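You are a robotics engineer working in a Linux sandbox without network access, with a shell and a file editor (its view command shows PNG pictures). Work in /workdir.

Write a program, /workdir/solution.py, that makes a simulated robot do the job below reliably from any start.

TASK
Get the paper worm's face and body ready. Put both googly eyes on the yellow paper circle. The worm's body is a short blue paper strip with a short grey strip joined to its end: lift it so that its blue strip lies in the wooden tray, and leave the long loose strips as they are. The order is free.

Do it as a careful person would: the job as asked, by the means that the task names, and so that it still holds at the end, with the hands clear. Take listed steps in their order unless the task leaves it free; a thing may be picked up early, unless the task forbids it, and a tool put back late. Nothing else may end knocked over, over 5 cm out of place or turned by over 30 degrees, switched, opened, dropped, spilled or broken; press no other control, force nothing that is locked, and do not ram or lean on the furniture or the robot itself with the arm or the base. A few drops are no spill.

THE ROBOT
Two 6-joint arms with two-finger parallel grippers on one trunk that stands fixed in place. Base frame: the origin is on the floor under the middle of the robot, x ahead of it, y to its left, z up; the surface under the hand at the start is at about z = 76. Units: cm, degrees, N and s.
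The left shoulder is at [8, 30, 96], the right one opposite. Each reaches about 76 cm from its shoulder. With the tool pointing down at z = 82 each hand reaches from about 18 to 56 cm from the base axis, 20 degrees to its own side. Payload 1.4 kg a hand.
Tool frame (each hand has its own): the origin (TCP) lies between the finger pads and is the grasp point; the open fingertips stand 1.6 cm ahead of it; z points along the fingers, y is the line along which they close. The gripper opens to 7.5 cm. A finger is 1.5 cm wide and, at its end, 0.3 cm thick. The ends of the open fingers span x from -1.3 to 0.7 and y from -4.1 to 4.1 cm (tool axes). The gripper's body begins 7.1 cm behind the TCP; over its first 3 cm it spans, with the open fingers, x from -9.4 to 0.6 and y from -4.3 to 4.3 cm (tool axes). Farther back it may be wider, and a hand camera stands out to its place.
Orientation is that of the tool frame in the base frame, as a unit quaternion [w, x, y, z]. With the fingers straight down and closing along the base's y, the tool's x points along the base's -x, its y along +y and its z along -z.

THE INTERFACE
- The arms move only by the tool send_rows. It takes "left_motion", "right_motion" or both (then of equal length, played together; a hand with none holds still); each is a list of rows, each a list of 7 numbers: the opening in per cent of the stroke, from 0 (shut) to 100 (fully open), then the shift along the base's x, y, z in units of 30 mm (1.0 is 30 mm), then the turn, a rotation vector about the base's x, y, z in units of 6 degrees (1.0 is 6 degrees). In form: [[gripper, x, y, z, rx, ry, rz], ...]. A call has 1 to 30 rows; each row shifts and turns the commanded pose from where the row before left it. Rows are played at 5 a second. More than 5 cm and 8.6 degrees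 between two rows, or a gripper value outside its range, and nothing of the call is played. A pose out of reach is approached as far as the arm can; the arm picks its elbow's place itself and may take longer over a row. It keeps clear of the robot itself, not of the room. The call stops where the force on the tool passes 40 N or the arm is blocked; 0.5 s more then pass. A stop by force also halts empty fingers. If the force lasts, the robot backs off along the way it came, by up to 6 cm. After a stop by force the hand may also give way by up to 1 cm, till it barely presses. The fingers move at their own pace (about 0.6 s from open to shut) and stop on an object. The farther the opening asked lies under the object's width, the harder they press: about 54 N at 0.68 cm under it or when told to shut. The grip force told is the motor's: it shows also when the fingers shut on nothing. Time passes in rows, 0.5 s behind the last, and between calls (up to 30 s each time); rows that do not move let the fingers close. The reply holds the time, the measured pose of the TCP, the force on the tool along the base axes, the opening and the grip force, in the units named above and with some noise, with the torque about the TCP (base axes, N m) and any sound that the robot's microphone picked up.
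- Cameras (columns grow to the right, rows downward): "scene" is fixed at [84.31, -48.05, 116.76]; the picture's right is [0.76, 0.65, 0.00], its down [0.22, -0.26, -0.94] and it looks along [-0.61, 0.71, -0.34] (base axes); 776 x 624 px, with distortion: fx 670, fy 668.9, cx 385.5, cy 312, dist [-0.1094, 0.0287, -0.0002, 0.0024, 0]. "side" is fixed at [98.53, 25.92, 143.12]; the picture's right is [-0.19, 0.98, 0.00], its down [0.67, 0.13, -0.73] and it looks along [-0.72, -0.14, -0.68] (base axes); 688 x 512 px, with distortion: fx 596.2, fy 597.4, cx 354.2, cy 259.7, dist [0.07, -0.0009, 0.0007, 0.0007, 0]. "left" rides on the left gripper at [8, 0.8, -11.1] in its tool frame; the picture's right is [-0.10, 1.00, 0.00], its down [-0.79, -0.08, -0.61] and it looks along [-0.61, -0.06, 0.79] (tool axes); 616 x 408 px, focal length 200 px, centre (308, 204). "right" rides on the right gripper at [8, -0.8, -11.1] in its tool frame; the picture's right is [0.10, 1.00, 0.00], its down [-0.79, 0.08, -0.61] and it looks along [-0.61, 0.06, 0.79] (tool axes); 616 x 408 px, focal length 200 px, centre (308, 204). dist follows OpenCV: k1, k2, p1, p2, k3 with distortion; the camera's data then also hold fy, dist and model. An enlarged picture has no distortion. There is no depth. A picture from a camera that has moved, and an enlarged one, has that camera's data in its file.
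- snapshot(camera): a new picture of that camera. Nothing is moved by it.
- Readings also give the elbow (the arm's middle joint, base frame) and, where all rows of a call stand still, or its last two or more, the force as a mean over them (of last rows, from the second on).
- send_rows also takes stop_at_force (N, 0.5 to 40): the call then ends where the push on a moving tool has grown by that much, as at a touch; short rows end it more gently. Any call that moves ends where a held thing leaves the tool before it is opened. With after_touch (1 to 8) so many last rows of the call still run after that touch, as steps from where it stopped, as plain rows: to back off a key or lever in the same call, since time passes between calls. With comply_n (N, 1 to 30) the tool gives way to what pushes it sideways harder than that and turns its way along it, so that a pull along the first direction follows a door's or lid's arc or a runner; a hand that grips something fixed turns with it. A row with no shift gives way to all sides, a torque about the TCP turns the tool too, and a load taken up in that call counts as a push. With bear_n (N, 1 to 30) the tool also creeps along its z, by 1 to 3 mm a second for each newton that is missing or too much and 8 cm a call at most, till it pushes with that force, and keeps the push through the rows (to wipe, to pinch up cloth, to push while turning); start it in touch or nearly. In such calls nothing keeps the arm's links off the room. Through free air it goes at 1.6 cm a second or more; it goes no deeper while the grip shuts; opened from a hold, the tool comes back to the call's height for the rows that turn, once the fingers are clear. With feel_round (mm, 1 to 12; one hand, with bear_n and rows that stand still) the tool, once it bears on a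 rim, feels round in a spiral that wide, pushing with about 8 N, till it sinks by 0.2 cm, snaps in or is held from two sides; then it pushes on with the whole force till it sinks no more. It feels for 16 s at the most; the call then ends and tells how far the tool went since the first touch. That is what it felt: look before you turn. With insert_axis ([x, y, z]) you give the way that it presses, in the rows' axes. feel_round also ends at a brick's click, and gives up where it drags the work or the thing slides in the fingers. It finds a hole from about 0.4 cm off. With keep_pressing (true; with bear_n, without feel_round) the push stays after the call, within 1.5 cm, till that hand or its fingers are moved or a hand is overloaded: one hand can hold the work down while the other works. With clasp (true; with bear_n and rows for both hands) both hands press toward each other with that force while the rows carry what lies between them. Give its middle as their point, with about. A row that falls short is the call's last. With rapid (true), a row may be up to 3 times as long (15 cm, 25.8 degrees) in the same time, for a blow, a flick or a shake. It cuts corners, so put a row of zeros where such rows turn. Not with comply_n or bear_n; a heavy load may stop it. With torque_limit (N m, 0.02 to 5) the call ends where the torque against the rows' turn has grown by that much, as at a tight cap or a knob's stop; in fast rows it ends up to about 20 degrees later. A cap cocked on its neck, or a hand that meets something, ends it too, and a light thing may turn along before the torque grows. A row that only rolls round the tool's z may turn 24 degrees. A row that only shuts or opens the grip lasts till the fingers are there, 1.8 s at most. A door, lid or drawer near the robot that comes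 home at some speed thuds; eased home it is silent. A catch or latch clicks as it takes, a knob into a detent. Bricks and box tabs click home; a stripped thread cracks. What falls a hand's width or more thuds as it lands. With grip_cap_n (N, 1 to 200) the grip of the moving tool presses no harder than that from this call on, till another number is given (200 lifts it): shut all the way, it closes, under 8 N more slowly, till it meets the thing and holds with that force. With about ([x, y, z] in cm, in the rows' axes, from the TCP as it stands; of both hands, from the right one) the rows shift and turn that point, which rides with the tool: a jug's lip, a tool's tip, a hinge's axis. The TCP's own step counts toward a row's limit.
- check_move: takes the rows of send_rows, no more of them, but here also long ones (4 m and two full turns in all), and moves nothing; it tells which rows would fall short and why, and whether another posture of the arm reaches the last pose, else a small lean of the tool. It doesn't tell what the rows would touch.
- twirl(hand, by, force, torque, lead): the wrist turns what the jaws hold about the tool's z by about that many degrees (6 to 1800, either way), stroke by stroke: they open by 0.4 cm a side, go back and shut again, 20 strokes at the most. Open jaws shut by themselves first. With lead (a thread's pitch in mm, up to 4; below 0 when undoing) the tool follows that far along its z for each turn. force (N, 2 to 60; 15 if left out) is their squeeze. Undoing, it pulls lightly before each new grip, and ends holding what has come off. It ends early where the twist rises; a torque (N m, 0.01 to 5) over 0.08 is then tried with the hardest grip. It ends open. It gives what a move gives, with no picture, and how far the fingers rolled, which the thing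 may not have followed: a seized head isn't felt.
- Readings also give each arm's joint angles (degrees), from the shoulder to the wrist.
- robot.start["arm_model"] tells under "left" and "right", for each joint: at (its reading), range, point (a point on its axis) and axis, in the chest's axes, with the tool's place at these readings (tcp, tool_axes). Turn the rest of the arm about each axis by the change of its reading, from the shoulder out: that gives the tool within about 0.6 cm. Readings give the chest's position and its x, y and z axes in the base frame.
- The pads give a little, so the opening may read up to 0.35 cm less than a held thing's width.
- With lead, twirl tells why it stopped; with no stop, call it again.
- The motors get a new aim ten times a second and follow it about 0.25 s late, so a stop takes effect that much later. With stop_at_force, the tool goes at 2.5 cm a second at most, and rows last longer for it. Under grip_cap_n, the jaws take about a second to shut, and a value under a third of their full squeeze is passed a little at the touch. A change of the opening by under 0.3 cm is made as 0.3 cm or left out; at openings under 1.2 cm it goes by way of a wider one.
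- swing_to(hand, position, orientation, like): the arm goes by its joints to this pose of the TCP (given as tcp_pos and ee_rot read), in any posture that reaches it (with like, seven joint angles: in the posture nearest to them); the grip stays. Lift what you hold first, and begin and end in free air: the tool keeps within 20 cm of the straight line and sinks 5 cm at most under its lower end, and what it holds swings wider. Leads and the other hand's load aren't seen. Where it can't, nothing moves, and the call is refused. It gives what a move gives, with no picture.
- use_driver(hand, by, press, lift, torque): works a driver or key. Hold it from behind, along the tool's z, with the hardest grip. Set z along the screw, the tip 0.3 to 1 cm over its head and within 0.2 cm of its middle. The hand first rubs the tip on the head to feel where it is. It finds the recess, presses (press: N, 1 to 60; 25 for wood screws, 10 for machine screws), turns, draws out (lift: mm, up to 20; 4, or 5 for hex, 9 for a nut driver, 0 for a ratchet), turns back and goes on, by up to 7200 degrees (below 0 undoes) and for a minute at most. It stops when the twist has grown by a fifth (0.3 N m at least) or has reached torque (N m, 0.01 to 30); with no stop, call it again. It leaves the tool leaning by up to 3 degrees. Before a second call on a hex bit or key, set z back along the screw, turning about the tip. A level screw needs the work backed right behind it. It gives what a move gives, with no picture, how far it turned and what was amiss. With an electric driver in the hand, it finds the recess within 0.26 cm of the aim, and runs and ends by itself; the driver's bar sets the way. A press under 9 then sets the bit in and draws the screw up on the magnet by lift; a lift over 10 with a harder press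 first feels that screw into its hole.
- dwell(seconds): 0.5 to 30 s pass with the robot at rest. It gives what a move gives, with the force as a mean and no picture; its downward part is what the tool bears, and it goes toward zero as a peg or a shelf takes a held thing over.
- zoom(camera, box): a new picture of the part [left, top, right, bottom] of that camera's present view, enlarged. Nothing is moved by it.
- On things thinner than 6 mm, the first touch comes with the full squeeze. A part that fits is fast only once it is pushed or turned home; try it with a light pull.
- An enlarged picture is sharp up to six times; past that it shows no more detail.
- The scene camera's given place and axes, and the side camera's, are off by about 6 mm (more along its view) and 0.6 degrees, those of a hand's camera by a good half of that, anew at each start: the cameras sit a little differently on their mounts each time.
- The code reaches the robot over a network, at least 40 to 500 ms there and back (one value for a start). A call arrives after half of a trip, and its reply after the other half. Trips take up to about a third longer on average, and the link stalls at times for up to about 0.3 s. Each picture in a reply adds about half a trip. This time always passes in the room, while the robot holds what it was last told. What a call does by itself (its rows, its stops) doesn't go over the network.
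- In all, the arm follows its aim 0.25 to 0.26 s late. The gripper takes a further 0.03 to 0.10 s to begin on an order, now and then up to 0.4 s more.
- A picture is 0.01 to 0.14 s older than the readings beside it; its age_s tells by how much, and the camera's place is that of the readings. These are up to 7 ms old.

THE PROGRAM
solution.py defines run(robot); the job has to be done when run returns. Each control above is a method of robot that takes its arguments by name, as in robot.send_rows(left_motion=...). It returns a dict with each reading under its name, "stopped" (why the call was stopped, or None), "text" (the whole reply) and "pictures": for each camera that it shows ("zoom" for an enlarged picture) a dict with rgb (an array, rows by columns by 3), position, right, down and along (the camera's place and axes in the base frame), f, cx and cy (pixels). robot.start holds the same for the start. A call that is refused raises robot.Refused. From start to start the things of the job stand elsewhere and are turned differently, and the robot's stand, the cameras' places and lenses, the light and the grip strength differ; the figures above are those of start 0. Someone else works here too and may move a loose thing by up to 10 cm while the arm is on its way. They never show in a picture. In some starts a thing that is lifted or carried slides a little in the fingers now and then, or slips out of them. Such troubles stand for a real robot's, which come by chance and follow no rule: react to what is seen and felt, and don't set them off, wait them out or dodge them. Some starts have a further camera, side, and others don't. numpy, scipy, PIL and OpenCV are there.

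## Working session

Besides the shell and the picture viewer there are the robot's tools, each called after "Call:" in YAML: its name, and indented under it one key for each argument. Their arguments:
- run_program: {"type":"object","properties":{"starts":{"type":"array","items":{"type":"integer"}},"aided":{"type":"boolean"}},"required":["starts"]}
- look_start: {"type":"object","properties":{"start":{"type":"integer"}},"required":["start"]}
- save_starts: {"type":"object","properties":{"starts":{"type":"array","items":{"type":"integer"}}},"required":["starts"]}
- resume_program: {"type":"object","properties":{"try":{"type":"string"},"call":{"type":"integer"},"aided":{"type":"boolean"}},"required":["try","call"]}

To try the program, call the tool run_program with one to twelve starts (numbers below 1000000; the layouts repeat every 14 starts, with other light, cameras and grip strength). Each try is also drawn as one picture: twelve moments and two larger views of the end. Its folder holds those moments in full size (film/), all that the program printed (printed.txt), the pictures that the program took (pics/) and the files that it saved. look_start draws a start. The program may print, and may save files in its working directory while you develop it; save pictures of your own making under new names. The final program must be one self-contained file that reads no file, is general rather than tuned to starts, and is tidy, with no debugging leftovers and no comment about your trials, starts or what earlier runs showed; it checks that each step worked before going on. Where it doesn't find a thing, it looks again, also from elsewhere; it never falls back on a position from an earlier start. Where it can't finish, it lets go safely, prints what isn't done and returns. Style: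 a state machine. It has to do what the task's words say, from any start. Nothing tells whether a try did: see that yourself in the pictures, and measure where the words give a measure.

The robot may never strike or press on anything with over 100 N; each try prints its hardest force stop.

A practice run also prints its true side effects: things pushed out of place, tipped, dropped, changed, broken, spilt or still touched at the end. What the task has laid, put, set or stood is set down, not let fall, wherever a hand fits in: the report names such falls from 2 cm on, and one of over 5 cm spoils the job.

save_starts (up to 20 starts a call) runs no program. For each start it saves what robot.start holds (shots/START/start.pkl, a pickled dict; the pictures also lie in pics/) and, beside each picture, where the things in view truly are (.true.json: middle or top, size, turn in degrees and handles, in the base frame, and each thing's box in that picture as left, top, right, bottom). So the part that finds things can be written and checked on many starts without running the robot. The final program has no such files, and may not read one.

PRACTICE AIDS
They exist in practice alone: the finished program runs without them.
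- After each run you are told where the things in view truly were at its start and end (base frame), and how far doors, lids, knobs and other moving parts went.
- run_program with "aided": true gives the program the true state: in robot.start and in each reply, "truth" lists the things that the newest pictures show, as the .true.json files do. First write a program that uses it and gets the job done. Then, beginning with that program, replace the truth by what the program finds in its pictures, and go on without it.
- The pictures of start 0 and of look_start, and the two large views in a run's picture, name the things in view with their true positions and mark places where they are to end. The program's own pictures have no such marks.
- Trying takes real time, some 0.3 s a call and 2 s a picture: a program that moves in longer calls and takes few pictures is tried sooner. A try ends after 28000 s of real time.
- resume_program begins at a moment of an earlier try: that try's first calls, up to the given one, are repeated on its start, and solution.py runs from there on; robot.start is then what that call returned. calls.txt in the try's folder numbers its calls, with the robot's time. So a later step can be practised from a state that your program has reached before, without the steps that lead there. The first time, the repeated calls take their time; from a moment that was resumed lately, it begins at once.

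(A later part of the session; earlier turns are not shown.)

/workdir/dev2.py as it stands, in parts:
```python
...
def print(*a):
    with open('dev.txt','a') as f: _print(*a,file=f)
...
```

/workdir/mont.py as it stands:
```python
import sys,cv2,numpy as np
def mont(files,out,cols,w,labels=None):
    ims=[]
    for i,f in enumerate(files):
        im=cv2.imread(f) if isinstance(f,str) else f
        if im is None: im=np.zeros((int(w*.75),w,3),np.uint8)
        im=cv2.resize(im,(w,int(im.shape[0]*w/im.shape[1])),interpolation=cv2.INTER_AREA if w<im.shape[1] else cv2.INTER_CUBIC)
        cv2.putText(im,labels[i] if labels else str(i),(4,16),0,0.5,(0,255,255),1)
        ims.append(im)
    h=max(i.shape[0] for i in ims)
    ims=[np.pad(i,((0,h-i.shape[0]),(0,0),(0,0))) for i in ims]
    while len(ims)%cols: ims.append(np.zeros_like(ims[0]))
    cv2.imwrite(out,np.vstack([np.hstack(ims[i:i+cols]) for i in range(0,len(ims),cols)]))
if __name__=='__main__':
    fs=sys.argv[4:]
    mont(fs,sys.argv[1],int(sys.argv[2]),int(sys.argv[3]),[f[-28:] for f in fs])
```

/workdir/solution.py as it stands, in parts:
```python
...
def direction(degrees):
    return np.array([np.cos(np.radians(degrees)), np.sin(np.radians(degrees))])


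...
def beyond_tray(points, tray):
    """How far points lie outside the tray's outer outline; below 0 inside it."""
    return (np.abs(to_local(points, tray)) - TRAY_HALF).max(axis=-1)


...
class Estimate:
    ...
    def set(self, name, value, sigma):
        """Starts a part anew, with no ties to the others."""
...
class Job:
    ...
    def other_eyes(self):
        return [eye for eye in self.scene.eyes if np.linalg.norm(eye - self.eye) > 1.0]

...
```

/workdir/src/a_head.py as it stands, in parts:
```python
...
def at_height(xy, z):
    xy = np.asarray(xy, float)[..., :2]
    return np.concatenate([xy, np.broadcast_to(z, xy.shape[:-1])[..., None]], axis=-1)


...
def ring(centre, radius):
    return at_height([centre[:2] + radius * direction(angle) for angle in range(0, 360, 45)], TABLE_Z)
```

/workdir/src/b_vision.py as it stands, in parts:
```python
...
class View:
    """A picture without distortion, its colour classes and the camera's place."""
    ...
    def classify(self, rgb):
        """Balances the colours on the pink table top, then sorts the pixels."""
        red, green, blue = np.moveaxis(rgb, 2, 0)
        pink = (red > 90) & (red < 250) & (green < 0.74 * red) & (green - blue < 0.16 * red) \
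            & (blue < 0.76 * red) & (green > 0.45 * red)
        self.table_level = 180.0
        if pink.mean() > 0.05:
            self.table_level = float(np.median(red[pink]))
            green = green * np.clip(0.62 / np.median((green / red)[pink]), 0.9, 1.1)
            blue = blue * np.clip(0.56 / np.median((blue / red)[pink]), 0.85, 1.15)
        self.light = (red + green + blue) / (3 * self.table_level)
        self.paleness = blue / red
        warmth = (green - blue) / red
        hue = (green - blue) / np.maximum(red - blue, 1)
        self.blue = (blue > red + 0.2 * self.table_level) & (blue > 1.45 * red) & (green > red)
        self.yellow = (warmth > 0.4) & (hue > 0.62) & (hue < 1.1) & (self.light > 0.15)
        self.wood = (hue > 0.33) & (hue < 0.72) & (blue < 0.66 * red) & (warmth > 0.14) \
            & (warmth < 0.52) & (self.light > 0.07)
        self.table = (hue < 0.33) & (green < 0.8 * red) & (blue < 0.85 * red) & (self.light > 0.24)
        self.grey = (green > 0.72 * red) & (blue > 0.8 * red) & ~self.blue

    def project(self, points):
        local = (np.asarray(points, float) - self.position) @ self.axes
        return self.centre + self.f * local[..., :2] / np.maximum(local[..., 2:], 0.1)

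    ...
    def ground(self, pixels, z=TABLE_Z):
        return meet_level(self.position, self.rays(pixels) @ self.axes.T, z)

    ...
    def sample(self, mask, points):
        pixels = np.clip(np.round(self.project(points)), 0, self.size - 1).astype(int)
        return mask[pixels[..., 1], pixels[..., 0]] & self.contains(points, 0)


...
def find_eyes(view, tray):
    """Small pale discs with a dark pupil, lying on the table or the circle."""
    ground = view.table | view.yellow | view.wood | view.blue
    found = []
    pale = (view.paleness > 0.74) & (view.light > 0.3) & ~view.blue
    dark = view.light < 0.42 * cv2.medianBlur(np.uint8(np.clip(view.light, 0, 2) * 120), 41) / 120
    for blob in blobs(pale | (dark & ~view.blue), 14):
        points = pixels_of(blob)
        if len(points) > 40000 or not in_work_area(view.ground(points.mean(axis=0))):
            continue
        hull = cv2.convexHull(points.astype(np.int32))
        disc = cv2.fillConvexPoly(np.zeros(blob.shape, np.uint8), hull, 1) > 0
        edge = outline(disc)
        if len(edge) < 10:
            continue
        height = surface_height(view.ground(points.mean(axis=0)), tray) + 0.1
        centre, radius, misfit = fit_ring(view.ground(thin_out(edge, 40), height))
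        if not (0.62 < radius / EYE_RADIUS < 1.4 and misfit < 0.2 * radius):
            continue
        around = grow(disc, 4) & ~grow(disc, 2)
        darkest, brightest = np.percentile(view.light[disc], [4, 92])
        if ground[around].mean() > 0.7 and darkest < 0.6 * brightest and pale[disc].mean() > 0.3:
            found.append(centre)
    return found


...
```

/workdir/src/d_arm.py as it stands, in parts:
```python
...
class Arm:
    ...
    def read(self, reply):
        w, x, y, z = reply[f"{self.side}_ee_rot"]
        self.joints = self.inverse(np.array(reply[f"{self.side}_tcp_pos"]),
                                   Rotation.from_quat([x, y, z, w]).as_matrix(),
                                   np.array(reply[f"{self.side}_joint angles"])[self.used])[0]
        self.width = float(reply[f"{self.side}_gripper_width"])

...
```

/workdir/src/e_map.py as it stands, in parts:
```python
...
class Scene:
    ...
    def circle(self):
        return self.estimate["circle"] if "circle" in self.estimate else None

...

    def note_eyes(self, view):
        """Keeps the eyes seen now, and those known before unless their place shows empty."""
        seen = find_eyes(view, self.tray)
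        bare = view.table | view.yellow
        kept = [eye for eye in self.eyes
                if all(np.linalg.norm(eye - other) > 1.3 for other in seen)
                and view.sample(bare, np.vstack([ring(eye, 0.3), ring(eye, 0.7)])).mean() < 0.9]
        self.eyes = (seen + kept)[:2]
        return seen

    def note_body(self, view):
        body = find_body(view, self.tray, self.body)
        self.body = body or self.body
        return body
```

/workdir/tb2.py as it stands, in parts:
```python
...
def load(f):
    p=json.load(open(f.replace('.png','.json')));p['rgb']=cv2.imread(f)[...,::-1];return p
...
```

```bash
cd /workdir && cat src/g_job.py
```

```text
# ---------------------------------------------------------------- the job

class Job:
    """The state machine: each state is a method that returns the next state."""

    MOST_TRIES = {"body": 14, "eyes": 22}
    SEARCH_SPOTS = [(36, 8), (36, 30), (54, 14), (36, -14), (54, 34), (54, -8), (66, 14), (26, 14)]

    def __init__(self, robot):
        self.robot = robot
        self.scene = Scene(robot)
        self.arms = list(self.scene.arms.values())
        self.parked = set()
        self.task = "body"
        self.done = set()
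        self.tries = collections.Counter()
        self.pinch = self.eye = None

    @property
    def arm(self):
        return self.arms[0]

    def run(self):
        state = self.begin
        while state is not None:
            try:
                state = state()
            except (Setback, self.robot.Refused) as setback:
                print(f"Setback in {state.__name__}: {setback}")
                state = {self.recover: self.choose, self.finish: None}.get(state, self.recover)
        for task, words in (("body", "the body's blue strip is not seen to lie in the tray"),
                            ("eyes", "the eyes are not both seen to lie on the circle")):
            if task not in self.done:
                print(f"Not done: {words}.")

    # ---- steps that several states share

    def park(self, arm):
        if arm.side not in self.parked:
            arm.travel(np.array([30.0, arm.base[1], TABLE_Z + 40]), hand_axes(lean=40))
            self.parked.add(arm.side)

    def use(self, arm):
        """Makes this the first of the arms, and takes the other out of its way."""
        self.arms.sort(key=lambda other: other is not arm)
        self.park(self.arms[1])
        self.parked.discard(arm.side)

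    def look(self):
        return self.scene.look(self.arm.side)

    def look_at(self, points, pinch_axes=None):
        """Takes a picture of these points with a hand's camera."""
        arm, position, axes = plan_look(self.arms, points, self.tries[self.task, "missed"], pinch_axes)
        self.use(arm)
        arm.opening = EYE_OPENING
        arm.travel(position, axes)
        return self.look()

    def look_at_tray(self):
        return self.look_at(at_height(tray_corners(self.scene.tray, -1.0), TRAY_RIM_Z))

    def fixed_views(self):
        return (self.scene.look(camera) for camera in self.scene.fixed_cameras)

    def confirm(self, name, view):
        """Whether the tray or circle is seen now, in this view or else by a fixed camera."""
        return any(name in each.confirmed for each in itertools.chain([view], self.fixed_views()))

    def note(self, view):
        """Notes the loose things in a view, and names all that it shows."""
        if self.scene.tray is None:
            return view.confirmed
        seen = self.scene.note_eyes(view)
        found = {"body"} if self.scene.note_body(view) else set()
        return view.confirmed | found | ({"eyes"} if seen and len(self.scene.eyes) == 2 else set())

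    def search(self, *names):
        """Looks over the table, from one place after another, till these things have been seen."""
        self.tries[self.task, "missed"] += 1
        missing = set(names)
        squares = (ring(np.array(spot, float), 11.0) for spot in self.SEARCH_SPOTS)
        for view in itertools.chain(self.fixed_views(), map(self.look_at, squares)):
            missing -= self.note(view)
            if not missing:
                return
        self.tries[self.task] += 4
        raise Setback(f"not found: {', '.join(sorted(missing))}")

    # ---- states

    def begin(self):
        pictures = self.robot.start["pictures"]
        views = [self.scene.take_in(camera, pictures[camera])
                 for camera in self.scene.fixed_cameras + ["right", "left"]]
        for view in views:
            self.note(view)
        self.use(self.arm)
        return self.choose

    def choose(self):
        """Stays with the task in hand till it is seen to be done or its tries are used up."""
        for task in (self.task, "body", "eyes"):
            if task not in self.done and self.tries[task] < self.MOST_TRIES[task]:
                self.task = task
                self.tries[task] += 1
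                return self.inspect_body if task == "body" else self.inspect_face
        return self.finish

    def inspect_body(self):
        scene = self.scene
        if scene.tray is None:
            self.search("tray")
        view = self.look_at_tray()
        if "tray" not in view.confirmed:
            self.search("tray")
            return self.choose
        if scene.body is None:
            self.search("body")
        if not scene.note_body(view):
            if scene.body.on_table:
                return self.pinch_body
            if not scene.note_body(self.look_at(scene.body.surroundings(2.5))):
                self.search("body")
                return self.choose
        overhang = beyond_tray(scene.body.edge, scene.tray) + TRAY_WALL
        well_laid = overhang.max() < 0.2 and scene.body.flat
        if well_laid or (self.tries["slides"] >= 2 and overhang.max() < TRAY_WALL):
            self.done.add("body")
            return self.choose
        return self.slide_body if np.mean(overhang < 0) > 0.3 else self.pinch_body

    def track_body(self):
        """Looks from close by, and gives how far sideways the strip lies from where it was thought.

        Such a view tells little of where the strip lies lengthways, so that is kept.
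        """
        body = self.scene.body
        now = body.followed(self.look())
        if now is None or abs(now.pose[2] - body.pose[2]) > 8:
            raise Setback("the body is not where it was")
        lengthways, sideways = to_local(now.pose, body.pose)
        if abs(lengthways) > 2.5 or abs(sideways) > 2.0:
            raise Setback("the body has moved")
        now.pose[:2] -= lengthways * direction(now.pose[2])
        self.scene.body = now
        return abs(sideways)

    def pinch_body(self):
        """Slides one finger under the blue strip's arch, pinches it and lifts it."""
        scene = self.scene
        self.done.clear()
        pinch = plan_pinch(self.arms, scene.body.pose, scene.tray)
        self.use(pinch.arm)
        view = self.look_at(scene.body.surroundings(1.0), pinch.pose(scene.body.pose, 0.0)[1])
        body = scene.note_body(view) or scene.body.followed(view)
        if body is None:
            self.search("body")
            return self.choose
        scene.body = body
        pinch = self.pinch = plan_pinch(self.arms, body.pose, scene.tray)
        arm = pinch.arm
        self.use(arm)
        arm.opening = STRIP_OPENING
        position, axes = pinch.pose(body.pose, Pinch.START)
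        arm.travel(position + 3 * UP, axes)
        self.track_body()
        for _ in range(3):
            position, axes = pinch.pose(scene.body.pose, Pinch.START)
            if not pinch.fits(position, axes, scene.tray, 0.0):
                raise Setback("there is no room beside the body")
            if abs(arm.touch_down(position, axes)) > 0.9:
                raise Setback("the finger didn't come down on the table")
            arm.learn_height(position[2])
            if self.track_body() < 0.9:
                break
            arm.move(arm.pose()[0] + 1.5 * UP, axes, pace=0.6)
        else:
            raise Setback("the finger doesn't come to stand beside the body")
        arm.drag(*pinch.pose(scene.body.pose, Pinch.END))
        arm.set_opening(0.0, grip_cap_n=GRIP_FORCE)
        arm.move(*pinch.carried(scene.body.pose, scene.tray), pace=1.0)
        self.check_body_held()
        return self.lay_body

    def check_body_held(self):
        if self.arm.width < PAPER_WIDTH:
            raise Setback("the fingers hold no paper")

    def lay_body(self):
        """Carries the body over the tray and sets it down from corner to corner."""
        scene, arm, pinch = self.scene, self.arm, self.pinch
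        body, stages = scene.body.pose, [pinch.carried]
        if pushes_grey_strip(body, pinch.plan_lay(body, scene.tray)):
            arm.move(*pinch.raised(body, scene.tray), pace=1.5)
            stages.insert(0, pinch.hovering)
        for over in stages:
            for _ in range(3):
                self.check_body_held()
                tray = scene.tray
                goal = pinch.plan_lay(body, tray)
                arm.move(*over(goal, tray), pace=1.5)
                self.confirm("tray", self.look())
                if np.abs(tray_corners(scene.tray) - tray_corners(tray)).max() < 0.8:
                    break
        goal[:2] = scene.tray[:2]
        self.check_body_held()
        arm.settle(*pinch.laid(goal, scene.tray), within=0.2, pace=0.6)
        scene.body = Strip.resting(goal, scene.tray)
        self.tries["slides"] = 0
        self.release(STRIP_OPENING)
        return self.choose

    def slide_body(self):
        """Presses on a strip that leans on a wall or the rim, and draws it to the tray's middle."""
        scene = self.scene
        self.done.clear()
        self.tries["slides"] += 1
        body, tray = scene.body, scene.tray
        slant = wrap(body.pose[2] - tray[2], 180)
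        goal = np.array([*tray[:2], body.pose[2] - slant + np.copysign(
            np.clip(abs(slant), 18, 27), slant)])
        try:
            arm, opening, (start, end) = plan_press(self.arms, body, goal, tray)
        except Setback:
            return self.pinch_body
        self.use(arm)
        arm.opening = opening
        arm.travel(start[0] + 3 * UP, start[1])
        if arm.touch_down(*start) > 0.9:
            raise Setback("the fingers didn't come down on the tray's floor")
        arm.drag(*end)
        scene.body = Strip.resting(goal, tray)
        arm.rise(arm.pose()[0][2] + 1.5, pace=0.5)
        return self.choose

    def inspect_face(self):
        scene = self.scene
        missing = [name for name in ("tray", "circle") if name not in scene.estimate]
        if missing or len(scene.eyes) < 2:
            self.search(*missing, "eyes")
        view = self.look_at(np.vstack([ring(scene.circle, CIRCLE_RADIUS + 1)]
                                      + [ring(eye, 1.5) for eye in scene.eyes]))
        seen = scene.note_eyes(view)
        if "circle" not in view.confirmed:
            self.search("circle")
            return self.choose
        offsets = [np.linalg.norm(eye - scene.circle) for eye in scene.eyes]
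        on_circle = [offset < CIRCLE_RADIUS - EYE_RADIUS - 0.05 for offset in offsets]
        if on_circle == [True, True] and len(seen) == 2:
            self.done.add("eyes")
            return self.choose
        if all(on_circle):
            self.search("eyes")
            return self.choose
        if not self.confirm("tray", view):
            self.look_at_tray()
        in_the_way = [offset < 0.45 or (offset < CIRCLE_RADIUS + 1 and not placed)
                      for offset, placed in zip(offsets, on_circle)]
        self.eye = scene.eyes[max(range(len(offsets)),
                                  key=lambda i: (in_the_way[i], not on_circle[i], -offsets[i]))]
        return self.grasp_eye

    def other_eyes(self):
        return [eye for eye in self.scene.eyes if np.linalg.norm(eye - self.eye) > 1.0]

    def aim_at_eye(self):
        """Looks again, and gives how far the eye lies from where it was thought to be."""
        seen = self.scene.note_eyes(self.look())
        eye = min(seen, key=lambda place: np.linalg.norm(place - self.eye), default=None)
        if eye is None or np.linalg.norm(eye - self.eye) > 1.2:
            raise Setback("the eye is not where it was")
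        shift, self.eye = at_height(eye - self.eye, 0.0), eye
        return shift

    def grasp_eye(self):
        """Sets the fingertips on the table on both sides of the eye, and lifts it a little."""
        scene = self.scene
        self.done.clear()
        arm, opening, (position, axes) = plan_eye(
            self.arms, self.eye, self.other_eyes(), scene.circle, scene.tray)
        self.use(arm)
        arm.opening = opening
        arm.travel(position + 4 * UP, axes)
        position = position + self.aim_at_eye()
        creep = np.zeros(3)
        for _ in range(3):
            if abs(arm.touch_down(position - creep, axes)) > 0.9:
                raise Setback("the fingers didn't come down beside the eye")
            creep = (creep + arm.pose()[0] - position) * [0.7, 0.7, 0.0]
            arm.learn_height(position[2])
            position = position + self.aim_at_eye()
            across, along, _ = np.abs((arm.pose()[0] - position) @ axes)
            if across < 0.35 and along < min(0.5, opening / 2 - EYE_RADIUS - 0.15):
                break
            arm.move(arm.pose()[0] + UP, axes, pace=0.6)
        else:
            raise Setback("the fingers don't come to stand round the eye")
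        arm.set_opening(0.0, grip_cap_n=GRIP_FORCE)
        arm.move(position + 1.4 * UP, axes, pace=0.6)
        self.check_eye_held()
        return self.place_eye

    def check_eye_held(self):
        if not EYE_RADIUS < self.arm.width < 2.5 * EYE_RADIUS:
            raise Setback("the fingers hold no eye")

    def place_eye(self):
        """Carries the eye just above the table and sets it down on the circle."""
        scene, arm, others = self.scene, self.arm, self.other_eyes()
        for _ in range(4):
            circle = scene.circle
            spot = spot_for_eye(arm, circle, others)
            position, axes = plan_upright(arm, spot, (TIGHT_OPENING,), scene.tray, others)[2]
            self.carry(position + 1.4 * UP, axes)
            self.check_eye_held()
            view = self.look()
            if "circle" in view.confirmed or not view.sample(view.yellow, ring(circle, 2.0)).any():
                if not self.confirm("circle", view):
                    raise Setback("the circle is not where it was")
            shift = at_height(scene.circle - circle, 0.0)
            if np.linalg.norm(shift) < 0.4:
                break
        arm.touch_down(position + shift, axes)
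        arm.move(arm.pose()[0] + 0.15 * UP, axes)
        self.check_eye_held()
        scene.eyes = others + [spot]
        self.release(TIGHT_OPENING)
        return self.choose

    def carry(self, position, axes):
        """Goes straight to a pose, or over the rim if the tray is in the way."""
        arm, tray = self.arm, self.scene.tray
        start, start_axes = arm.pose()
        turn = turn_between(start_axes, axes)
        if min(clearance(start + share * (position - start), turn_matrix(share * turn) @ start_axes,
                         2.0, tray) for share in np.linspace(0.1, 0.9, 9)) < 0.5:
            height = TRAY_RIM_Z + FINGER_REACH + 1.0
            arm.rise(height, pace=1.0)
            arm.move(at_height(position, height), axes, pace=1.5)
        arm.move(position, axes, pace=1.5)

    def release(self, opening):
        """Opens the fingers and draws them back along themselves."""
        arm = self.arm
        arm.set_opening(opening)
        position, axes = arm.pose()
        arm.move(position - 2.5 * axes[:, 2], axes, pace=0.6)

    def recover(self):
        """Sets down whatever is held, and takes the hand up to look again."""
        arm, tray = self.arm, self.scene.tray
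        if arm.opening == 0.0:
            position, axes = arm.pose()
            if arm.width >= PAPER_WIDTH:
                tip = position + FINGER_REACH * axes[:, 2]
                room = tip[2] - surface_height(tip, tray) - (1.4 if self.task == "body" else 0.15)
                drop = 0.0
                while drop < room and clearance(position - drop * UP, axes, TIGHT_OPENING, tray) > 0.3:
                    drop += 0.1
                arm.settle(position - drop * UP, axes, within=0.2, pace=0.6)
            self.release(TIGHT_OPENING)
        arm.rise(TRAVEL_Z, pace=1.5)
        if self.task == "body":
            for view in self.fixed_views():
                self.note(view)
        return self.choose

    def finish(self):
        for arm in self.arms:
            arm.opening = max(arm.opening, EYE_OPENING)
            self.park(arm)


def run(robot):
    Job(robot).run()
```

```bash
cd /workdir && cat dev2.py; echo ------; cat hook_h.py; echo ------; cat det.py; echo -----; cat res.py; echo ----; cat sm.sh; echo; cat loose.py; ls runs | tail -20
```

```text
# ================= development wrapper
import time as _time, pickle as _pickle
np.set_printoptions(precision=2,suppress=True,linewidth=200)
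VIEWS=[]
_print=print
def print(*a):
    with open('dev.txt','a') as f: _print(*a,file=f)
class Spy:
    def __init__(s,r): s.r=r;s.start=r.start;s.Refused=r.Refused;s.last=r.start;s.truth=r.start.get('truth',[]);s.n=0;s.log=[]
    def __getattr__(s,n):
        def f(**k):
            r=getattr(s.r,n)(**k);s.n+=1
            if 't' in r: s.last=r
            if n=='snapshot': s.pic=r['pictures'][k['camera']]
            if n in('snapshot','zoom'): s.truth=r.get('truth',[])
            s.log.append((n,k,{a:b for a,b in r.items() if a!='pictures'}))
            return r
        return f
def tr(robot,name): return [t for t in robot.truth if t['name']==name and 'centre' in t]
def zoomat(robot,cam,P,w):
    v=View(robot.start['pictures'][cam]);u=v.project(P);W,H=v.size
    w=w*v.f/np.linalg.norm(np.array(P)-v.position)
    b=[int(np.clip(u[0]-w,0,W-10)),int(np.clip(u[1]-w*.75,0,H-10)),int(np.clip(u[0]+w,10,W)),int(np.clip(u[1]+w*.75,10,H))]
    return robot.zoom(camera=cam,box=b)
def wrapm(cls,name,after):
    f=getattr(cls,name)
    def g(self,*a,**k):
        r=f(self,*a,**k);after(self,r,*a,**k);return r
    g.__name__=name;setattr(cls,name,g)
def run(robot):
    robot=Spy(robot)
    def T(): return '%3d %5.1f'%(robot.n,robot.last['t'])
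    def looked(S,v,camera):
        o=f'{T()}   look {camera} {sorted(v.confirmed)}'
        t=tr(robot,'wooden tray');b=tr(robot,'folded paper strip');c=tr(robot,'paper circle')
        if t and b and job.task=='body':
            TP=np.array([*t[0]['centre'][:2],t[0]['yaw']]);b=min(b,key=lambda x:np.linalg.norm(np.array(x['centre'][:2])-TP[:2]));k=np.array(b['own_corners'])
            o+=f" strip {np.c_[to_local(k,TP),k[:,2]].round(1).tolist()} z{b['centre'][2]} {b['lies_open']}"
        if c and job.task=='eyes':
            o+=f" eyes {[(np.array(e['centre'])-c[0]['centre']).round(1).tolist() for e in tr(robot,'googly eye')]} C err {S.circle-c[0]['centre'][:2]}"
        print(o)
        p=dict(robot.pic);p['rgb']=cv2.imencode('.png',p['rgb'])[1]
        VIEWS.append(dict(n=robot.n,camera=camera,pic=p,position=v.position,axes=v.axes,tray=S.tray,circle=S.circle,truth=robot.truth,task=job.task,body=S.body and S.body.pose,confirmed=set(v.confirmed)))
    wrapm(Scene,'look',looked)
    wrapm(Scene,'note_eyes',lambda S,r,v:job.task=='eyes' and print('            eyes seen',[e-S.circle for e in r]))
    wrapm(Scene,'note_body',lambda S,r,v:r and print('            body seen',r.pose,'in tray',to_local(r.pose,S.tray),round(wrap(r.pose[2]-S.tray[2])),'joint z %.1f'%r.heights[-1],'over %.2f'%(beyond_tray(r.edge,S.tray).max()+.5)))
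    wrapm(Strip,'followed',lambda b,r,v:print('            followed',r and (to_local(r.pose,b.pose),round(r.pose[2]-b.pose[2],1))))
    wrapm(Arm,'touch_down',lambda a,r,p,A,**k:print(T(),'  touch',a.side,'dz %.2f'%r,'xy',(a.pose()[0]-p)[:2],'at',p,'rot',np.degrees(turn_between(A,a.pose()[1])).round(1),robot.last[a.side+'_wrist_force']))
    wrapm(Arm,'drag',lambda a,r,p,A:print(T(),'  drag err',a.pose()[0]-p,np.degrees(turn_between(A,a.pose()[1])),robot.last[a.side+'_wrist_force']))
    wrapm(Arm,'set_opening',lambda a,r,o,**k:print(T(),'  opening',o,'->',a.width,robot.last[a.side+'_grasp_force']))
    wrapm(Pinch,'plan_lay',lambda p,r,b,t:print('            lay',p.arm.side,p.side,p.skew,p.lean,'goal',r,'slant',round(wrap(r[2]-t[2],180))))
    for n in 'inspect_body pinch_body lay_body slide_body inspect_face grasp_eye place_eye recover finish search'.split():
        def mk(f,n):
            def g(self,*a): print(T(),n.upper(),*a);return f(self,*a)
            g.__name__=n;return g
        setattr(Job,n,mk(getattr(Job,n),n))
    def lb(self,f=Job.lay_body):
        if robot.truth:
            robot.snapshot(camera=job.scene.fixed_cameras[0]);print('    lifted',[np.array(b['own_corners'])[:,2].tolist() for b in tr(robot,'folded paper strip')])
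        return f(self)
    lb.__name__='lay_body';Job.lay_body=lb
    job=Job(robot)
    try:
        if 'HOOK' in globals(): HOOK(robot,job)
        job.run()
        if 'side' in robot.start['pictures']: zoomat(robot,'side',at_height((job.scene.tray[:2]+job.scene.circle)/2,76),24)
    finally:
        _pickle.dump({'views':VIEWS,'log':robot.log,'start':{k:v for k,v in robot.start.items() if k!='pictures'}},open('log.pkl','wb'))
        print('cpu %.0f'%_time.process_time(),'done',job.done,dict(job.tries))
------

def HOOK(robot,job):
    def show(tag):
        robot.snapshot(camera='scene');a=tr(robot,'folded paper strip')
        robot.snapshot(camera='side');b=tr(robot,'folded paper strip')
        for x in (a if len(a)>=len(b) else b): print(tag,np.array(x['own_corners']).round(1).tolist(),x['centre'],x['lies_open'])
        print('   width',job.arm.width)
    def lay(self):
        scene,arm,pinch=self.scene,self.arm,self.pinch
        body=scene.body.pose
        for h in (5,8,11,14):
            arm.move(*pinch.pose(body,pinch.HELD,TRAY_RIM_Z+h,60,3.0),pace=1.0);show(f'h{h}')
        goal=pinch.plan_lay(body,scene.tray)
        print('tray',scene.tray,'goal',goal)
        arm.move(*pinch.pose(goal,pinch.HELD,TRAY_RIM_Z+14,60,3.0),pace=1.5);show('over')
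        for h in (9,5,2.2):
            arm.move(*pinch.pose(goal,pinch.HELD,TRAY_RIM_Z+h,60,3.0),pace=1.0);show(f'down{h}')
        arm.settle(*pinch.laid(goal, scene.tray), within=0.2, pace=0.6);show('laid')
        self.release(STRIP_OPENING);arm.rise(90);show('end')
        return None
    lay.__name__='lay_body'
    Job.lay_body=lay
------
import sys,pickle,glob,os
from multiprocessing import Pool
exec(''.join(open(f).read() for f in sorted(glob.glob('src/[a-g]_*.py'))))
cv2.setNumThreads(1)
GAIN=float(os.environ.get('GAIN',1))
def one(d):
    L=pickle.load(open(d+'/log.pkl','rb'));o=[]
    for v in L['views']:
        if v['tray'] is None or v['circle'] is None: continue
        p=dict(v['pic']);p['rgb']=cv2.imdecode(p['rgb'],1)
        if GAIN!=1:
            lvl=np.median(p['rgb'][:p['rgb'].shape[0]//2,:,1])
            if v['camera'] not in('left','right'): continue
            p['rgb']=np.uint8(np.clip(p['rgb']*(GAIN/lvl),0,255))
        V=View(p);V.position,V.axes=v['position'],v['axes']
        T=v['truth'];eyes=[np.array(t['centre']) for t in T if t['name']=='googly eye' and 'centre' in t]
        c=[np.array(t['centre']) for t in T if t['name']=='paper circle' and 'centre' in t]
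        off=v['circle']-c[0][:2] if c else np.zeros(2)
        seen=find_eyes(V,v['tray']);hand=v['camera'] in('left','right')
        def free(P,m=12):
            u=V.project(P)
            return V.contains(P,m) and (not hand or u[1]<160) and np.linalg.norm(P-V.position)<(38 if hand else 200)
        tag=(d[5:],v['n'],v['camera'])
        if v['task']=='eyes' or not hand:
            for e in eyes:
                if e[2]<76.5 and free(at_height(e[:2]+off,76.2)): o.append(('eye',hand,any(np.linalg.norm(s-e[:2]-off)<1.2 for s in seen),tag))
            if c and free(at_height(v['circle'],76),25) and all(e[2]<76.5 for e in eyes): o.append(('circle',hand,find_circle(V) is not None,tag))
        if hand and v['task']=='body' and V.position[2]>92 and V.contains(at_height(tray_corners(v['tray']),77),3).all() and V.project(at_height(v['tray'],77))[1]<140:
            o.append(('tray',hand,find_tray(V) is not None,tag))
            if beyond_tray(v['body'][:2],v['tray'])<0: o.append(('body',hand,find_body(V,v['tray'],Strip.resting(v['body'],v['tray'])) is not None,tag))
        o.append(('nofalse',hand,all(np.linalg.norm(s-v['circle'])<13 for s in seen),tag))
    return o
if __name__=='__main__':
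    with Pool(os.cpu_count()) as P: R=sum(P.map(one,sys.argv[1:]),[])
    for k in('eye','circle','tray','body','nofalse'):
        for h in(True,False):
            r=[x for x in R if x[0]==k and x[1]==h]
            if r: print(k,'hand' if h else 'fixed',sum(x[2] for x in r),len(r),[' '.join(map(str,x[3])).replace('start','')[1:-3] for x in r if not x[2]][:9])
-----
import sys,re
for d in sys.argv[1:]:
    L=open(d+'/dev.txt').read().splitlines()
    print('==',d,L[-1][:100])
    for l in L:
        if re.search('Setback|Not done|SEARCH|SLIDE|Error',l): print('   ',l[:140])
    for k in('strip','eyes'):
        m=[l for l in L if re.search('look .*'+k,l)]
        if m: print('   ',m[-1][m[-1].index(k):])
----
for d in "$@"; do echo "== $d"; grep -E 'lifted|touch|drag|Setback|Not done|SEARCH|SLIDE|strip .* 0\.[0-8]|opening 0|cpu|Error' $d/dev.txt | cut -c1-140; grep -E 'body seen' $d/dev.txt | tail -1;  grep -E 'look .*strip' $d/dev.txt | tail -1|cut -c20-; grep -E 'look .*eyes' $d/dev.txt | tail -1|cut -c20-; done

import pickle,numpy as np,glob,sys
for d in sys.argv[1:]:
    L=pickle.load(open(d+'/log.pkl','rb'))
    seen=[]
    T=[(0,L['start'].get('truth',[]))]+[(v['n'],v['truth']) for v in L['views']]
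    for n,t in T:
        for x in t:
            if x['name']=='paper strip' and 'own_corners' in x:
                k=np.array(x['own_corners'])
                best=min(seen,key=lambda s:np.abs(s['last']-k).max(),default=None)
                if best is not None and np.abs(best['last']-k).max()<0.6: best['last']=k;best['end']=n
                else: seen.append(dict(first=k,last=k,n=n,end=n))
    o=[]
    for s in seen[12:]+[]:
        pass
    for s in seen:
        for q in seen:
            if q['end']<s['n'] and np.abs(q['last']-s['first']).max()<4 and len(seen)>12 and q['end']<35: o.append((q['end'],s['n'],(s['last']-q['first'])[:,:2].round(1).tolist(),q['first'][:,:2].round().tolist()))
    print(d,len(seen),o)
019_start39
020_start36
020_start39
021_start1008
021_start1010
021_start1011
021_start1013
021_start1015
021_start1016
021_start1017
021_start1018
021_start1019
021_start1020
021_start1021
022_start1020
022_start1021
022_start20027
022_start20028
022_start20030
022_start20031
```

```bash
cd /workdir && python mont.py v/a.png 2 616 runs/022_start20027/pics/084_right.png $(ls runs/022_start20027/pics/*right.png | head -1) $(ls runs/022_start20027/pics/*left.png | head -1) $(ls runs/022_start20027/pics/*right.png | tail -1) && cat runs/022_start20027/dev.txt | cut -c1-170 | tail -50
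```

```text
 32  61.8   look left ['circle', 'tray'] strip [[-9.1, 3.0, 76.5], [5.0, -3.5, 76.6], [9.2, -2.6, 78.3], [-7.7, 5.3, 76.6]] z77.2 0.97
            body seen [45.92 14.31 42.36] in tray [ 0.06 -0.01] -25 joint z 77.7 over -0.34
 32  61.8 INSPECT_FACE
 35  66.4   look left ['circle'] eyes [[-9.0, 4.0, 0.2], [-9.0, -4.0, 0.2]] C err [-0.02 -0.44]
            eyes seen [array([-9.19,  4.12]), array([-9.21, -4.19])]
 36  66.4   look side ['circle'] eyes [[-9.0, 4.0, 0.2], [-9.0, -4.0, 0.2]] C err [ 0.   -0.45]
 37  66.4   look scene ['circle', 'tray'] eyes [[-9.0, 4.0, 0.2], [-9.0, -4.0, 0.2]] C err [ 0.01 -0.45]
 37  66.4 GRASP_EYE
 41  78.2   look right ['circle'] eyes [[-9.0, 4.0, 0.2], [-9.0, -4.0, 0.2]] C err [ 0.09 -0.42]
            eyes seen [array([-9.32, -4.13]), array([-9.34,  4.15])]
 46  85.5   touch right dz 0.31 xy [0.14 0.21] at [38.67 -3.34 77.6 ] rot [ 0.4 -0.4  0. ] [-1.5, -2.2, 5.2]
 47  85.5   look right ['circle'] eyes [[-9.0, 4.0, 0.2], [-9.0, -4.0, 0.2]] C err [ 0.07 -0.42]
            eyes seen [array([-9.33, -4.12]), array([-9.35,  4.09])]
 50  90.8   touch right dz 0.01 xy [-0.04  0.05] at [38.55 -3.54 77.6 ] rot [ 0.1 -0.2  0.2] [3.9, 2.3, 5.1]
 51  90.8   look right ['circle'] eyes [[-9.0, 4.0, 0.2], [-9.0, -4.0, 0.2]] C err [ 0.07 -0.41]
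            eyes seen [array([-9.33, -4.13]), array([-9.34,  4.1 ])]
 52  94.2   opening 0.0 -> 1.44 6.7
 53  96.0 PLACE_EYE
 55 100.4   look right ['circle'] eyes [[-0.9, 0.2, 1.9], [-9.0, -4.0, 0.2]] C err [ 0.06 -0.41]
 60 107.7   touch right dz 0.18 xy [-0.17 -0.03] at [47.   -8.08 77.6 ] rot [ 0.   0.1 -0.3] [-1.3, -1.7, 4.9]
 62 110.6   opening 2.4 -> 2.44 0.0
 63 112.9 INSPECT_FACE
 66 119.6   look right [] eyes [[-1.1, -0.6, 0.2], [-9.0, -4.0, 0.2]] C err [ 0.06 -0.41]
            eyes seen [array([-1.19, -0.56])]
 66 119.6 SEARCH circle
 67 119.6   look side ['circle'] eyes [[-1.1, -0.6, 0.2], [-9.0, -4.0, 0.2]] C err [ 0.07 -0.42]
            eyes seen [array([-9.09, -4.09]), array([-1.15, -0.56])]
            body seen [46.9  15.16 42.29] in tray [ 1.1  -0.57] -25 joint z 78.4 over -0.37
 67 119.6 INSPECT_FACE
 69 126.3   look right ['circle', 'tray'] eyes [[-1.1, -0.6, 0.2], [-9.0, -4.0, 0.2]] C err [ 0.06 -0.45]
            eyes seen [array([-1.11, -0.57])]
 69 126.3 GRASP_EYE
 72 132.4   look right ['circle', 'tray'] eyes [[-1.1, -0.6, 0.2], [-9.0, -4.0, 0.2]] C err [ 0.08 -0.45]
            eyes seen [array([-9.18, -4.08]), array([-1.01, -0.57])]
 74 136.8   touch right dz -0.05 xy [-0.17 -0.19] at [ 38.81 -11.58  77.6 ] rot [-0.3  0.5 -0.2] [-2.9, -1.8, 6.2]
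 75 136.8   look right ['circle'] eyes [[-1.1, -0.6, 0.2], [-9.0, -4.0, 0.2]] C err [ 0.07 -0.43]
            eyes seen [array([-9.28, -4.12]), array([-1.19, -0.59])]
 76 140.2   opening 0.0 -> 1.41 11.8
 77 142.1 PLACE_EYE
 79 145.1   look right ['circle', 'tray'] eyes [[-1.1, -0.6, 0.2], [1.7, 1.0, 1.7]] C err [ 0.03 -0.42]
 81 149.0   touch right dz 0.22 xy [-0.04  0.03] at [48.72 -7.1  77.58] rot [-0.1 -0.1 -0.1] [-1.2, -0.8, 6.7]
 83 152.1   opening 2.4 -> 2.41 0.1
 84 154.4 INSPECT_FACE
 87 159.8   look right ['circle', 'tray'] eyes [[-1.0, -0.5, 0.2], [1.4, 0.7, 0.2]] C err [ 0.04 -0.45]
            eyes seen [array([1.47, 0.67]), array([-1.09, -0.57])]
 87 159.8 INSPECT_BODY
 90 168.7   look left ['circle', 'tray'] strip [[-9.1, 3.0, 76.5], [5.0, -3.5, 76.6], [9.2, -2.6, 78.3], [-7.7, 5.3, 76.6]] z77.2 0.97
            body seen [46.   14.32 42.16] in tray [ 0.05 -0.01] -25 joint z 77.6 over -0.46
 90 168.7 FINISH
cpu 7 done {'eyes', 'body'} {'body': 3, 'slides': 0, 'eyes': 4, ('eyes', 'missed'): 1}
```

View /workdir/v/a.png

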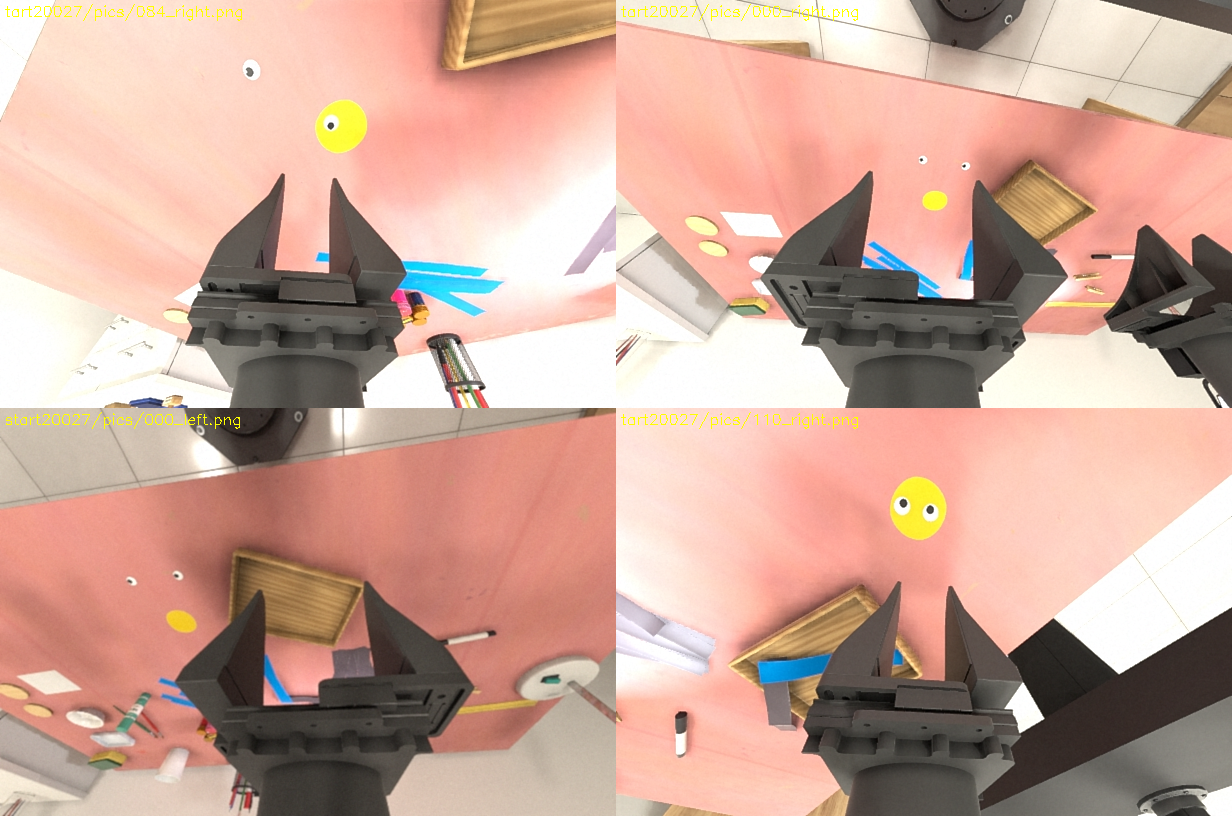

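```bash
cd /workdir && python - <<'E'
import cv2,numpy as np
im=cv2.imread('runs/022_start20027/pics/084_right.png')[:,:,::-1]
for p in [(250,100),(230,70),(280,70),(300,125),(380,125),(400,170),(480,190),(520,200),(560,200),(100,100),(255,65),(350,125),(500,30),(460,40)]:
    print(p,im[p[1]-1:p[1]+2,p[0]-1:p[0]+2].reshape(-1,3).mean(0).round())
E
cp -r src src_bak23
python - <<'E'
import re
s=open('/workdir/src/b_vision.py').read()
s=s.replace('''        red, green, blue = np.moveaxis(rgb, 2, 0)
        pink =''','''        red, green, blue = np.moveaxis(rgb, 2, 0)
        washed_out = (red > 246) & (green < 236) & (blue > 0.78 * green) & (blue < 1.02 * green)
        red = np.where(washed_out, np.maximum(red, green / 0.68), red)
        pink =''')
open('/workdir/src/b_vision.py','w').write(s)
E
python det.py runs/01[89]_* runs/02[12]_* | cut -c1-220; for g in 200 220; do GAIN=$g python det.py runs/019_* | cut -c1-200; done
```

```text
(250, 100) [255. 215. 198.]
(230, 70) [255. 218. 203.]
(280, 70) [255. 211. 194.]
(300, 125) [254. 209. 191.]
(380, 125) [255. 178. 161.]
(400, 170) [254. 178. 164.]
(480, 190) [255. 217. 207.]
(520, 200) [254. 227. 219.]
(560, 200) [254. 254. 252.]
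(100, 100) [254. 223. 201.]
(255, 65) [254. 254. 253.]
(350, 125) [254. 255.  58.]
(500, 30) [195. 151.  97.]
(460, 40) [215. 158.  97.]
eye hand 306 306 []
eye fixed 136 168 ['18_19 18 s', '18_19 18 s', '18_26 30 s', '18_26 30 s', '18_26 52 s', '18_26 52 s', '19_28 52 s', '19_32 52 s', '19_32 52 s']
circle hand 120 120 []
circle fixed 76 84 ['18_19 18 s', '18_26 30 s', '18_26 52 s', '19_38 32 s', '19_38 52 s', '22_20028 28 s', '22_20031 32 s', '22_20031 55 s']
tray hand 110 110 []
body hand 74 74 []
nofalse hand 586 594 ['19_28 64 ri', '19_29 75 l', '19_35 36 ri', '19_37 56 l', '21_1020 36 l', '21_1020 76 l', '21_1021 89 l', '22_20028 24 l']
nofalse fixed 83 84 ['22_20027 36 s']
eye hand 90 101 ['19_28 29 l', '19_30 31 l', '19_30 43 l', '19_31 41 l', '19_36 86 l', '19_37 31 l', '19_37 44 l', '19_38 31 l', '19_38 43 l']
circle hand 37 39 ['19_37 52 l', '19_37 56 l']
tray hand 26 37 ['19_29 26 l', '19_29 81 l', '19_34 3 l', '19_36 43 l', '19_36 54 l', '19_36 97 l', '19_37 29 l', '19_37 74 l', '19_38 3 l']
body hand 25 25 []
nofalse hand 195 196 ['19_38 9 l']
eye hand 86 101 ['19_28 29 l', '19_28 51 l', '19_29 50 l', '19_30 31 l', '19_30 43 l', '19_31 30 l', '19_31 41 l', '19_33 29 l', '19_35 43 ri']
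circle hand 33 39 ['19_35 74 ri', '19_37 31 l', '19_37 52 l', '19_37 56 l', '19_37 60 l', '19_37 72 l']
tray hand 20 37 ['19_28 27 l', '19_28 77 ri', '19_29 3 l', '19_29 26 l', '19_29 81 l', '19_33 3 l', '19_33 27 l', '19_33 74 l', '19_35 77 ri']
body hand 25 25 []
nofalse hand 193 196 ['19_29 39 l', '19_33 72 l', '19_35 36 ri']
```

```bash
cd /workdir && cat > fe.py <<'E'
import sys,pickle,glob,os
from multiprocessing import Pool
exec(''.join(open(f).read() for f in sorted(glob.glob('src/[a-g]_*.py'))))
cv2.setNumThreads(1)
def one(d):
    L=pickle.load(open(d+'/log.pkl','rb'));o=[]
    for v in L['views']:
        if v['tray'] is None or v['circle'] is None: continue
        p=dict(v['pic']);p['rgb']=cv2.imdecode(p['rgb'],1)
        V=View(p);V.position,V.axes=v['position'],v['axes']
        for s in find_eyes(V,v['tray']):
            if np.linalg.norm(s-v['circle'])>13:
                u=V.project(at_height(s,76.1)).round().astype(int)
                im=np.pad(p['rgb'],((40,40),(40,40),(0,0)))[u[1]+10:u[1]+70,u[0]+10:u[0]+70,::-1]
                im=cv2.resize(im,(240,240),interpolation=cv2.INTER_NEAREST)
                cv2.circle(im,(120,120),30,(0,255,0),1)
                o.append((im,d,v['n'],v['camera'],s.round(),(s-v['circle']).round(),np.linalg.norm(at_height(s,76)-V.position).round()))
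    return o
if __name__=='__main__':
    with Pool(os.cpu_count()) as P: R=sum(P.map(one,sys.argv[1:]),[])
    for r in R: print(*r[1:])
    ims=[r[0] for r in R][:15]
    while len(ims)%5: ims.append(np.zeros((240,240,3),np.uint8))
    if ims: cv2.imwrite('v/a.png',np.vstack([np.hstack(ims[i:i+5]) for i in range(0,len(ims),5)]))
E
python fe.py runs/01[5789]_* runs/02[012]_*
```

```text
runs/019_start28 64 right [53. 23.] [10. 25.] 33.0
runs/019_start29 75 left [ 67. -11.] [29. -8.] 40.0
runs/019_start35 36 right [39.  9.] [-9. 17.] 26.0
runs/019_start37 56 left [ 51. -25.] [ 18. -39.] 54.0
runs/021_start1020 36 left [ 65. -10.] [27. -8.] 48.0
runs/021_start1020 76 left [ 68. -11.] [30. -8.] 41.0
runs/021_start1021 89 left [49. 45.] [11. 52.] 41.0
runs/022_start20027 36 side [39.  9.] [-9. 17.] 91.0
runs/022_start20028 24 left [55. 55.] [12. 47.] 29.0
```

View /workdir/v/a.png

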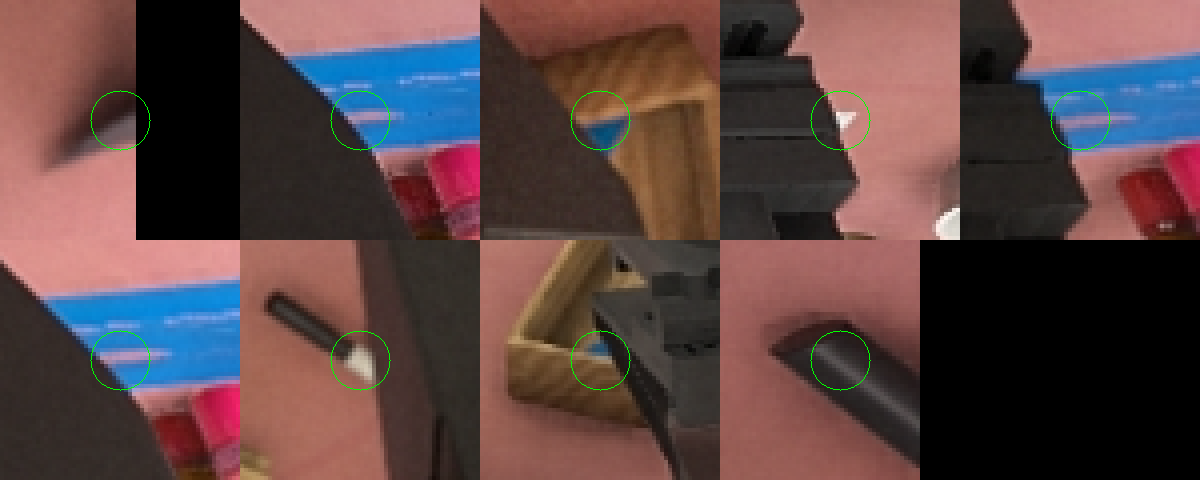

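```bash
cd /workdir && python - <<'E'
s=open('/workdir/src/b_vision.py').read()
s=s.replace('''        if ground[around].mean() > 0.7 and darkest < 0.6 * brightest and pale[disc].mean() > 0.3:
            found.append(centre)
''','''        white = pale & (view.light > 0.8 * np.median(view.light[around]))
        if ground[around].mean() > 0.7 and darkest < 0.6 * brightest \\
                and white[disc].mean() > 0.25 and view.blue[disc].mean() < 0.1:
            found.append(centre)
''')
open('/workdir/src/b_vision.py','w').write(s)
s=open('/workdir/src/e_map.py').read()
old=s[s.index('    def note_eyes'):s.index('    def note_body')]
new='''    def note_eyes(self, view):
        """Keeps the eyes seen now, and those known before unless their place shows empty.

        What shows far from all that is known counts only while an eye is missing.
        """
        known = self.eyes + ([] if self.circle is None else [self.circle])

        def strangeness(eye):
            return min((np.linalg.norm(eye - place) for place in known), default=0.0)

        seen = sorted(find_eyes(view, self.tray), key=strangeness)[:2]
        bare = view.table | view.yellow
        kept = [eye for eye in self.eyes
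                if all(np.linalg.norm(eye - other) > 1.3 for other in seen)
                and view.sample(bare, np.vstack([ring(eye, 0.3), ring(eye, 0.7)])).mean() < 0.9]
        seen = [eye for rank, eye in enumerate(seen) if strangeness(eye) < 12 or rank + len(kept) < 2]
        self.eyes = (seen + kept)[:2]
        return seen

'''
s=s.replace(old,new)
open('/workdir/src/e_map.py','w').write(s)
E
python det.py runs/01[789]_* runs/02[12]_* | cut -c1-220; GAIN=200 python det.py runs/019_* | cut -c1-200
```

```text
eye hand 359 359 []
eye fixed 169 202 ['17_7 137 s', '18_19 18 s', '18_19 18 s', '18_26 30 s', '18_26 30 s', '18_26 52 s', '18_26 52 s', '19_28 52 s', '19_32 52 s']
circle hand 138 138 []
circle fixed 93 101 ['18_19 18 s', '18_26 30 s', '18_26 52 s', '19_38 32 s', '19_38 52 s', '22_20028 28 s', '22_20031 32 s', '22_20031 55 s']
tray hand 122 122 []
body hand 82 82 []
nofalse hand 673 677 ['19_28 64 ri', '19_37 56 l', '21_1021 89 l', '22_20028 24 l']
nofalse fixed 101 101 []
eye hand 90 101 ['19_28 29 l', '19_30 31 l', '19_30 43 l', '19_31 41 l', '19_36 86 l', '19_37 31 l', '19_37 44 l', '19_38 31 l', '19_38 43 l']
circle hand 37 39 ['19_37 52 l', '19_37 56 l']
tray hand 26 37 ['19_29 26 l', '19_29 81 l', '19_34 3 l', '19_36 43 l', '19_36 54 l', '19_36 97 l', '19_37 29 l', '19_37 74 l', '19_38 3 l']
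body hand 25 25 []
nofalse hand 195 196 ['19_38 9 l']
```

```bash
cd /workdir && cat > hook_m.py <<'E'

def HOOK(robot,job):
    rng=np.random.default_rng(int(robot.start['pictures']['scene']['rgb'].astype(np.int64).sum())%100000)
    S=job.scene;done=set()
    def vec(): return rng.uniform(3,10)*direction(rng.uniform(0,360))
    def once(k):
        if k in done: return False
        done.add(k);return True
    def before(name,act):
        f=getattr(Job,name)
        def g(self,*a,**k):
            act();return f(self,*a,**k)
        g.__name__=name;setattr(Job,name,g)
    def eye():
        if once('eye'):
            for _ in range(100):
                v=vec()
                if beyond_tray(job.eye+v,S.tray)>3 and (job.eye+v)[0]>23: break
            S.eyes=job.other_eyes()+[job.eye+v];job.eye=job.eye+v;print('Setback-mimic eye',v)
    def circle():
        if once('circle'):
            for _ in range(100):
                v=vec()
                if beyond_tray(S.circle+v,S.tray)>4: break
            S.estimate.mean[S.estimate.slots['circle']]+=v;print('Setback-mimic circle',v)
    def tray():
        if once('tray'):
            v=vec();S.estimate.mean[S.estimate.slots['tray']]+=[*v,rng.uniform(-15,15)];print('Setback-mimic tray',v)
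    before('grasp_eye',eye);before('place_eye',circle);before('lay_body',tray)
    pp=plan_pinch;calls=[0]
    def plan(arms,body,tr_):
        calls[0]+=1
        if calls[0]==2:
            for _ in range(30):
                v=vec()
                try: p=pp(arms,body+[*v,0],tr_)
                except Setback: continue
                body[:2]+=v;print('Setback-mimic body',v);return p
        return pp(arms,body,tr_)
    globals()['plan_pinch']=plan
E
cat src/*.py dev2.py hook_m.py > solution.py
```

```text
(no output)
```

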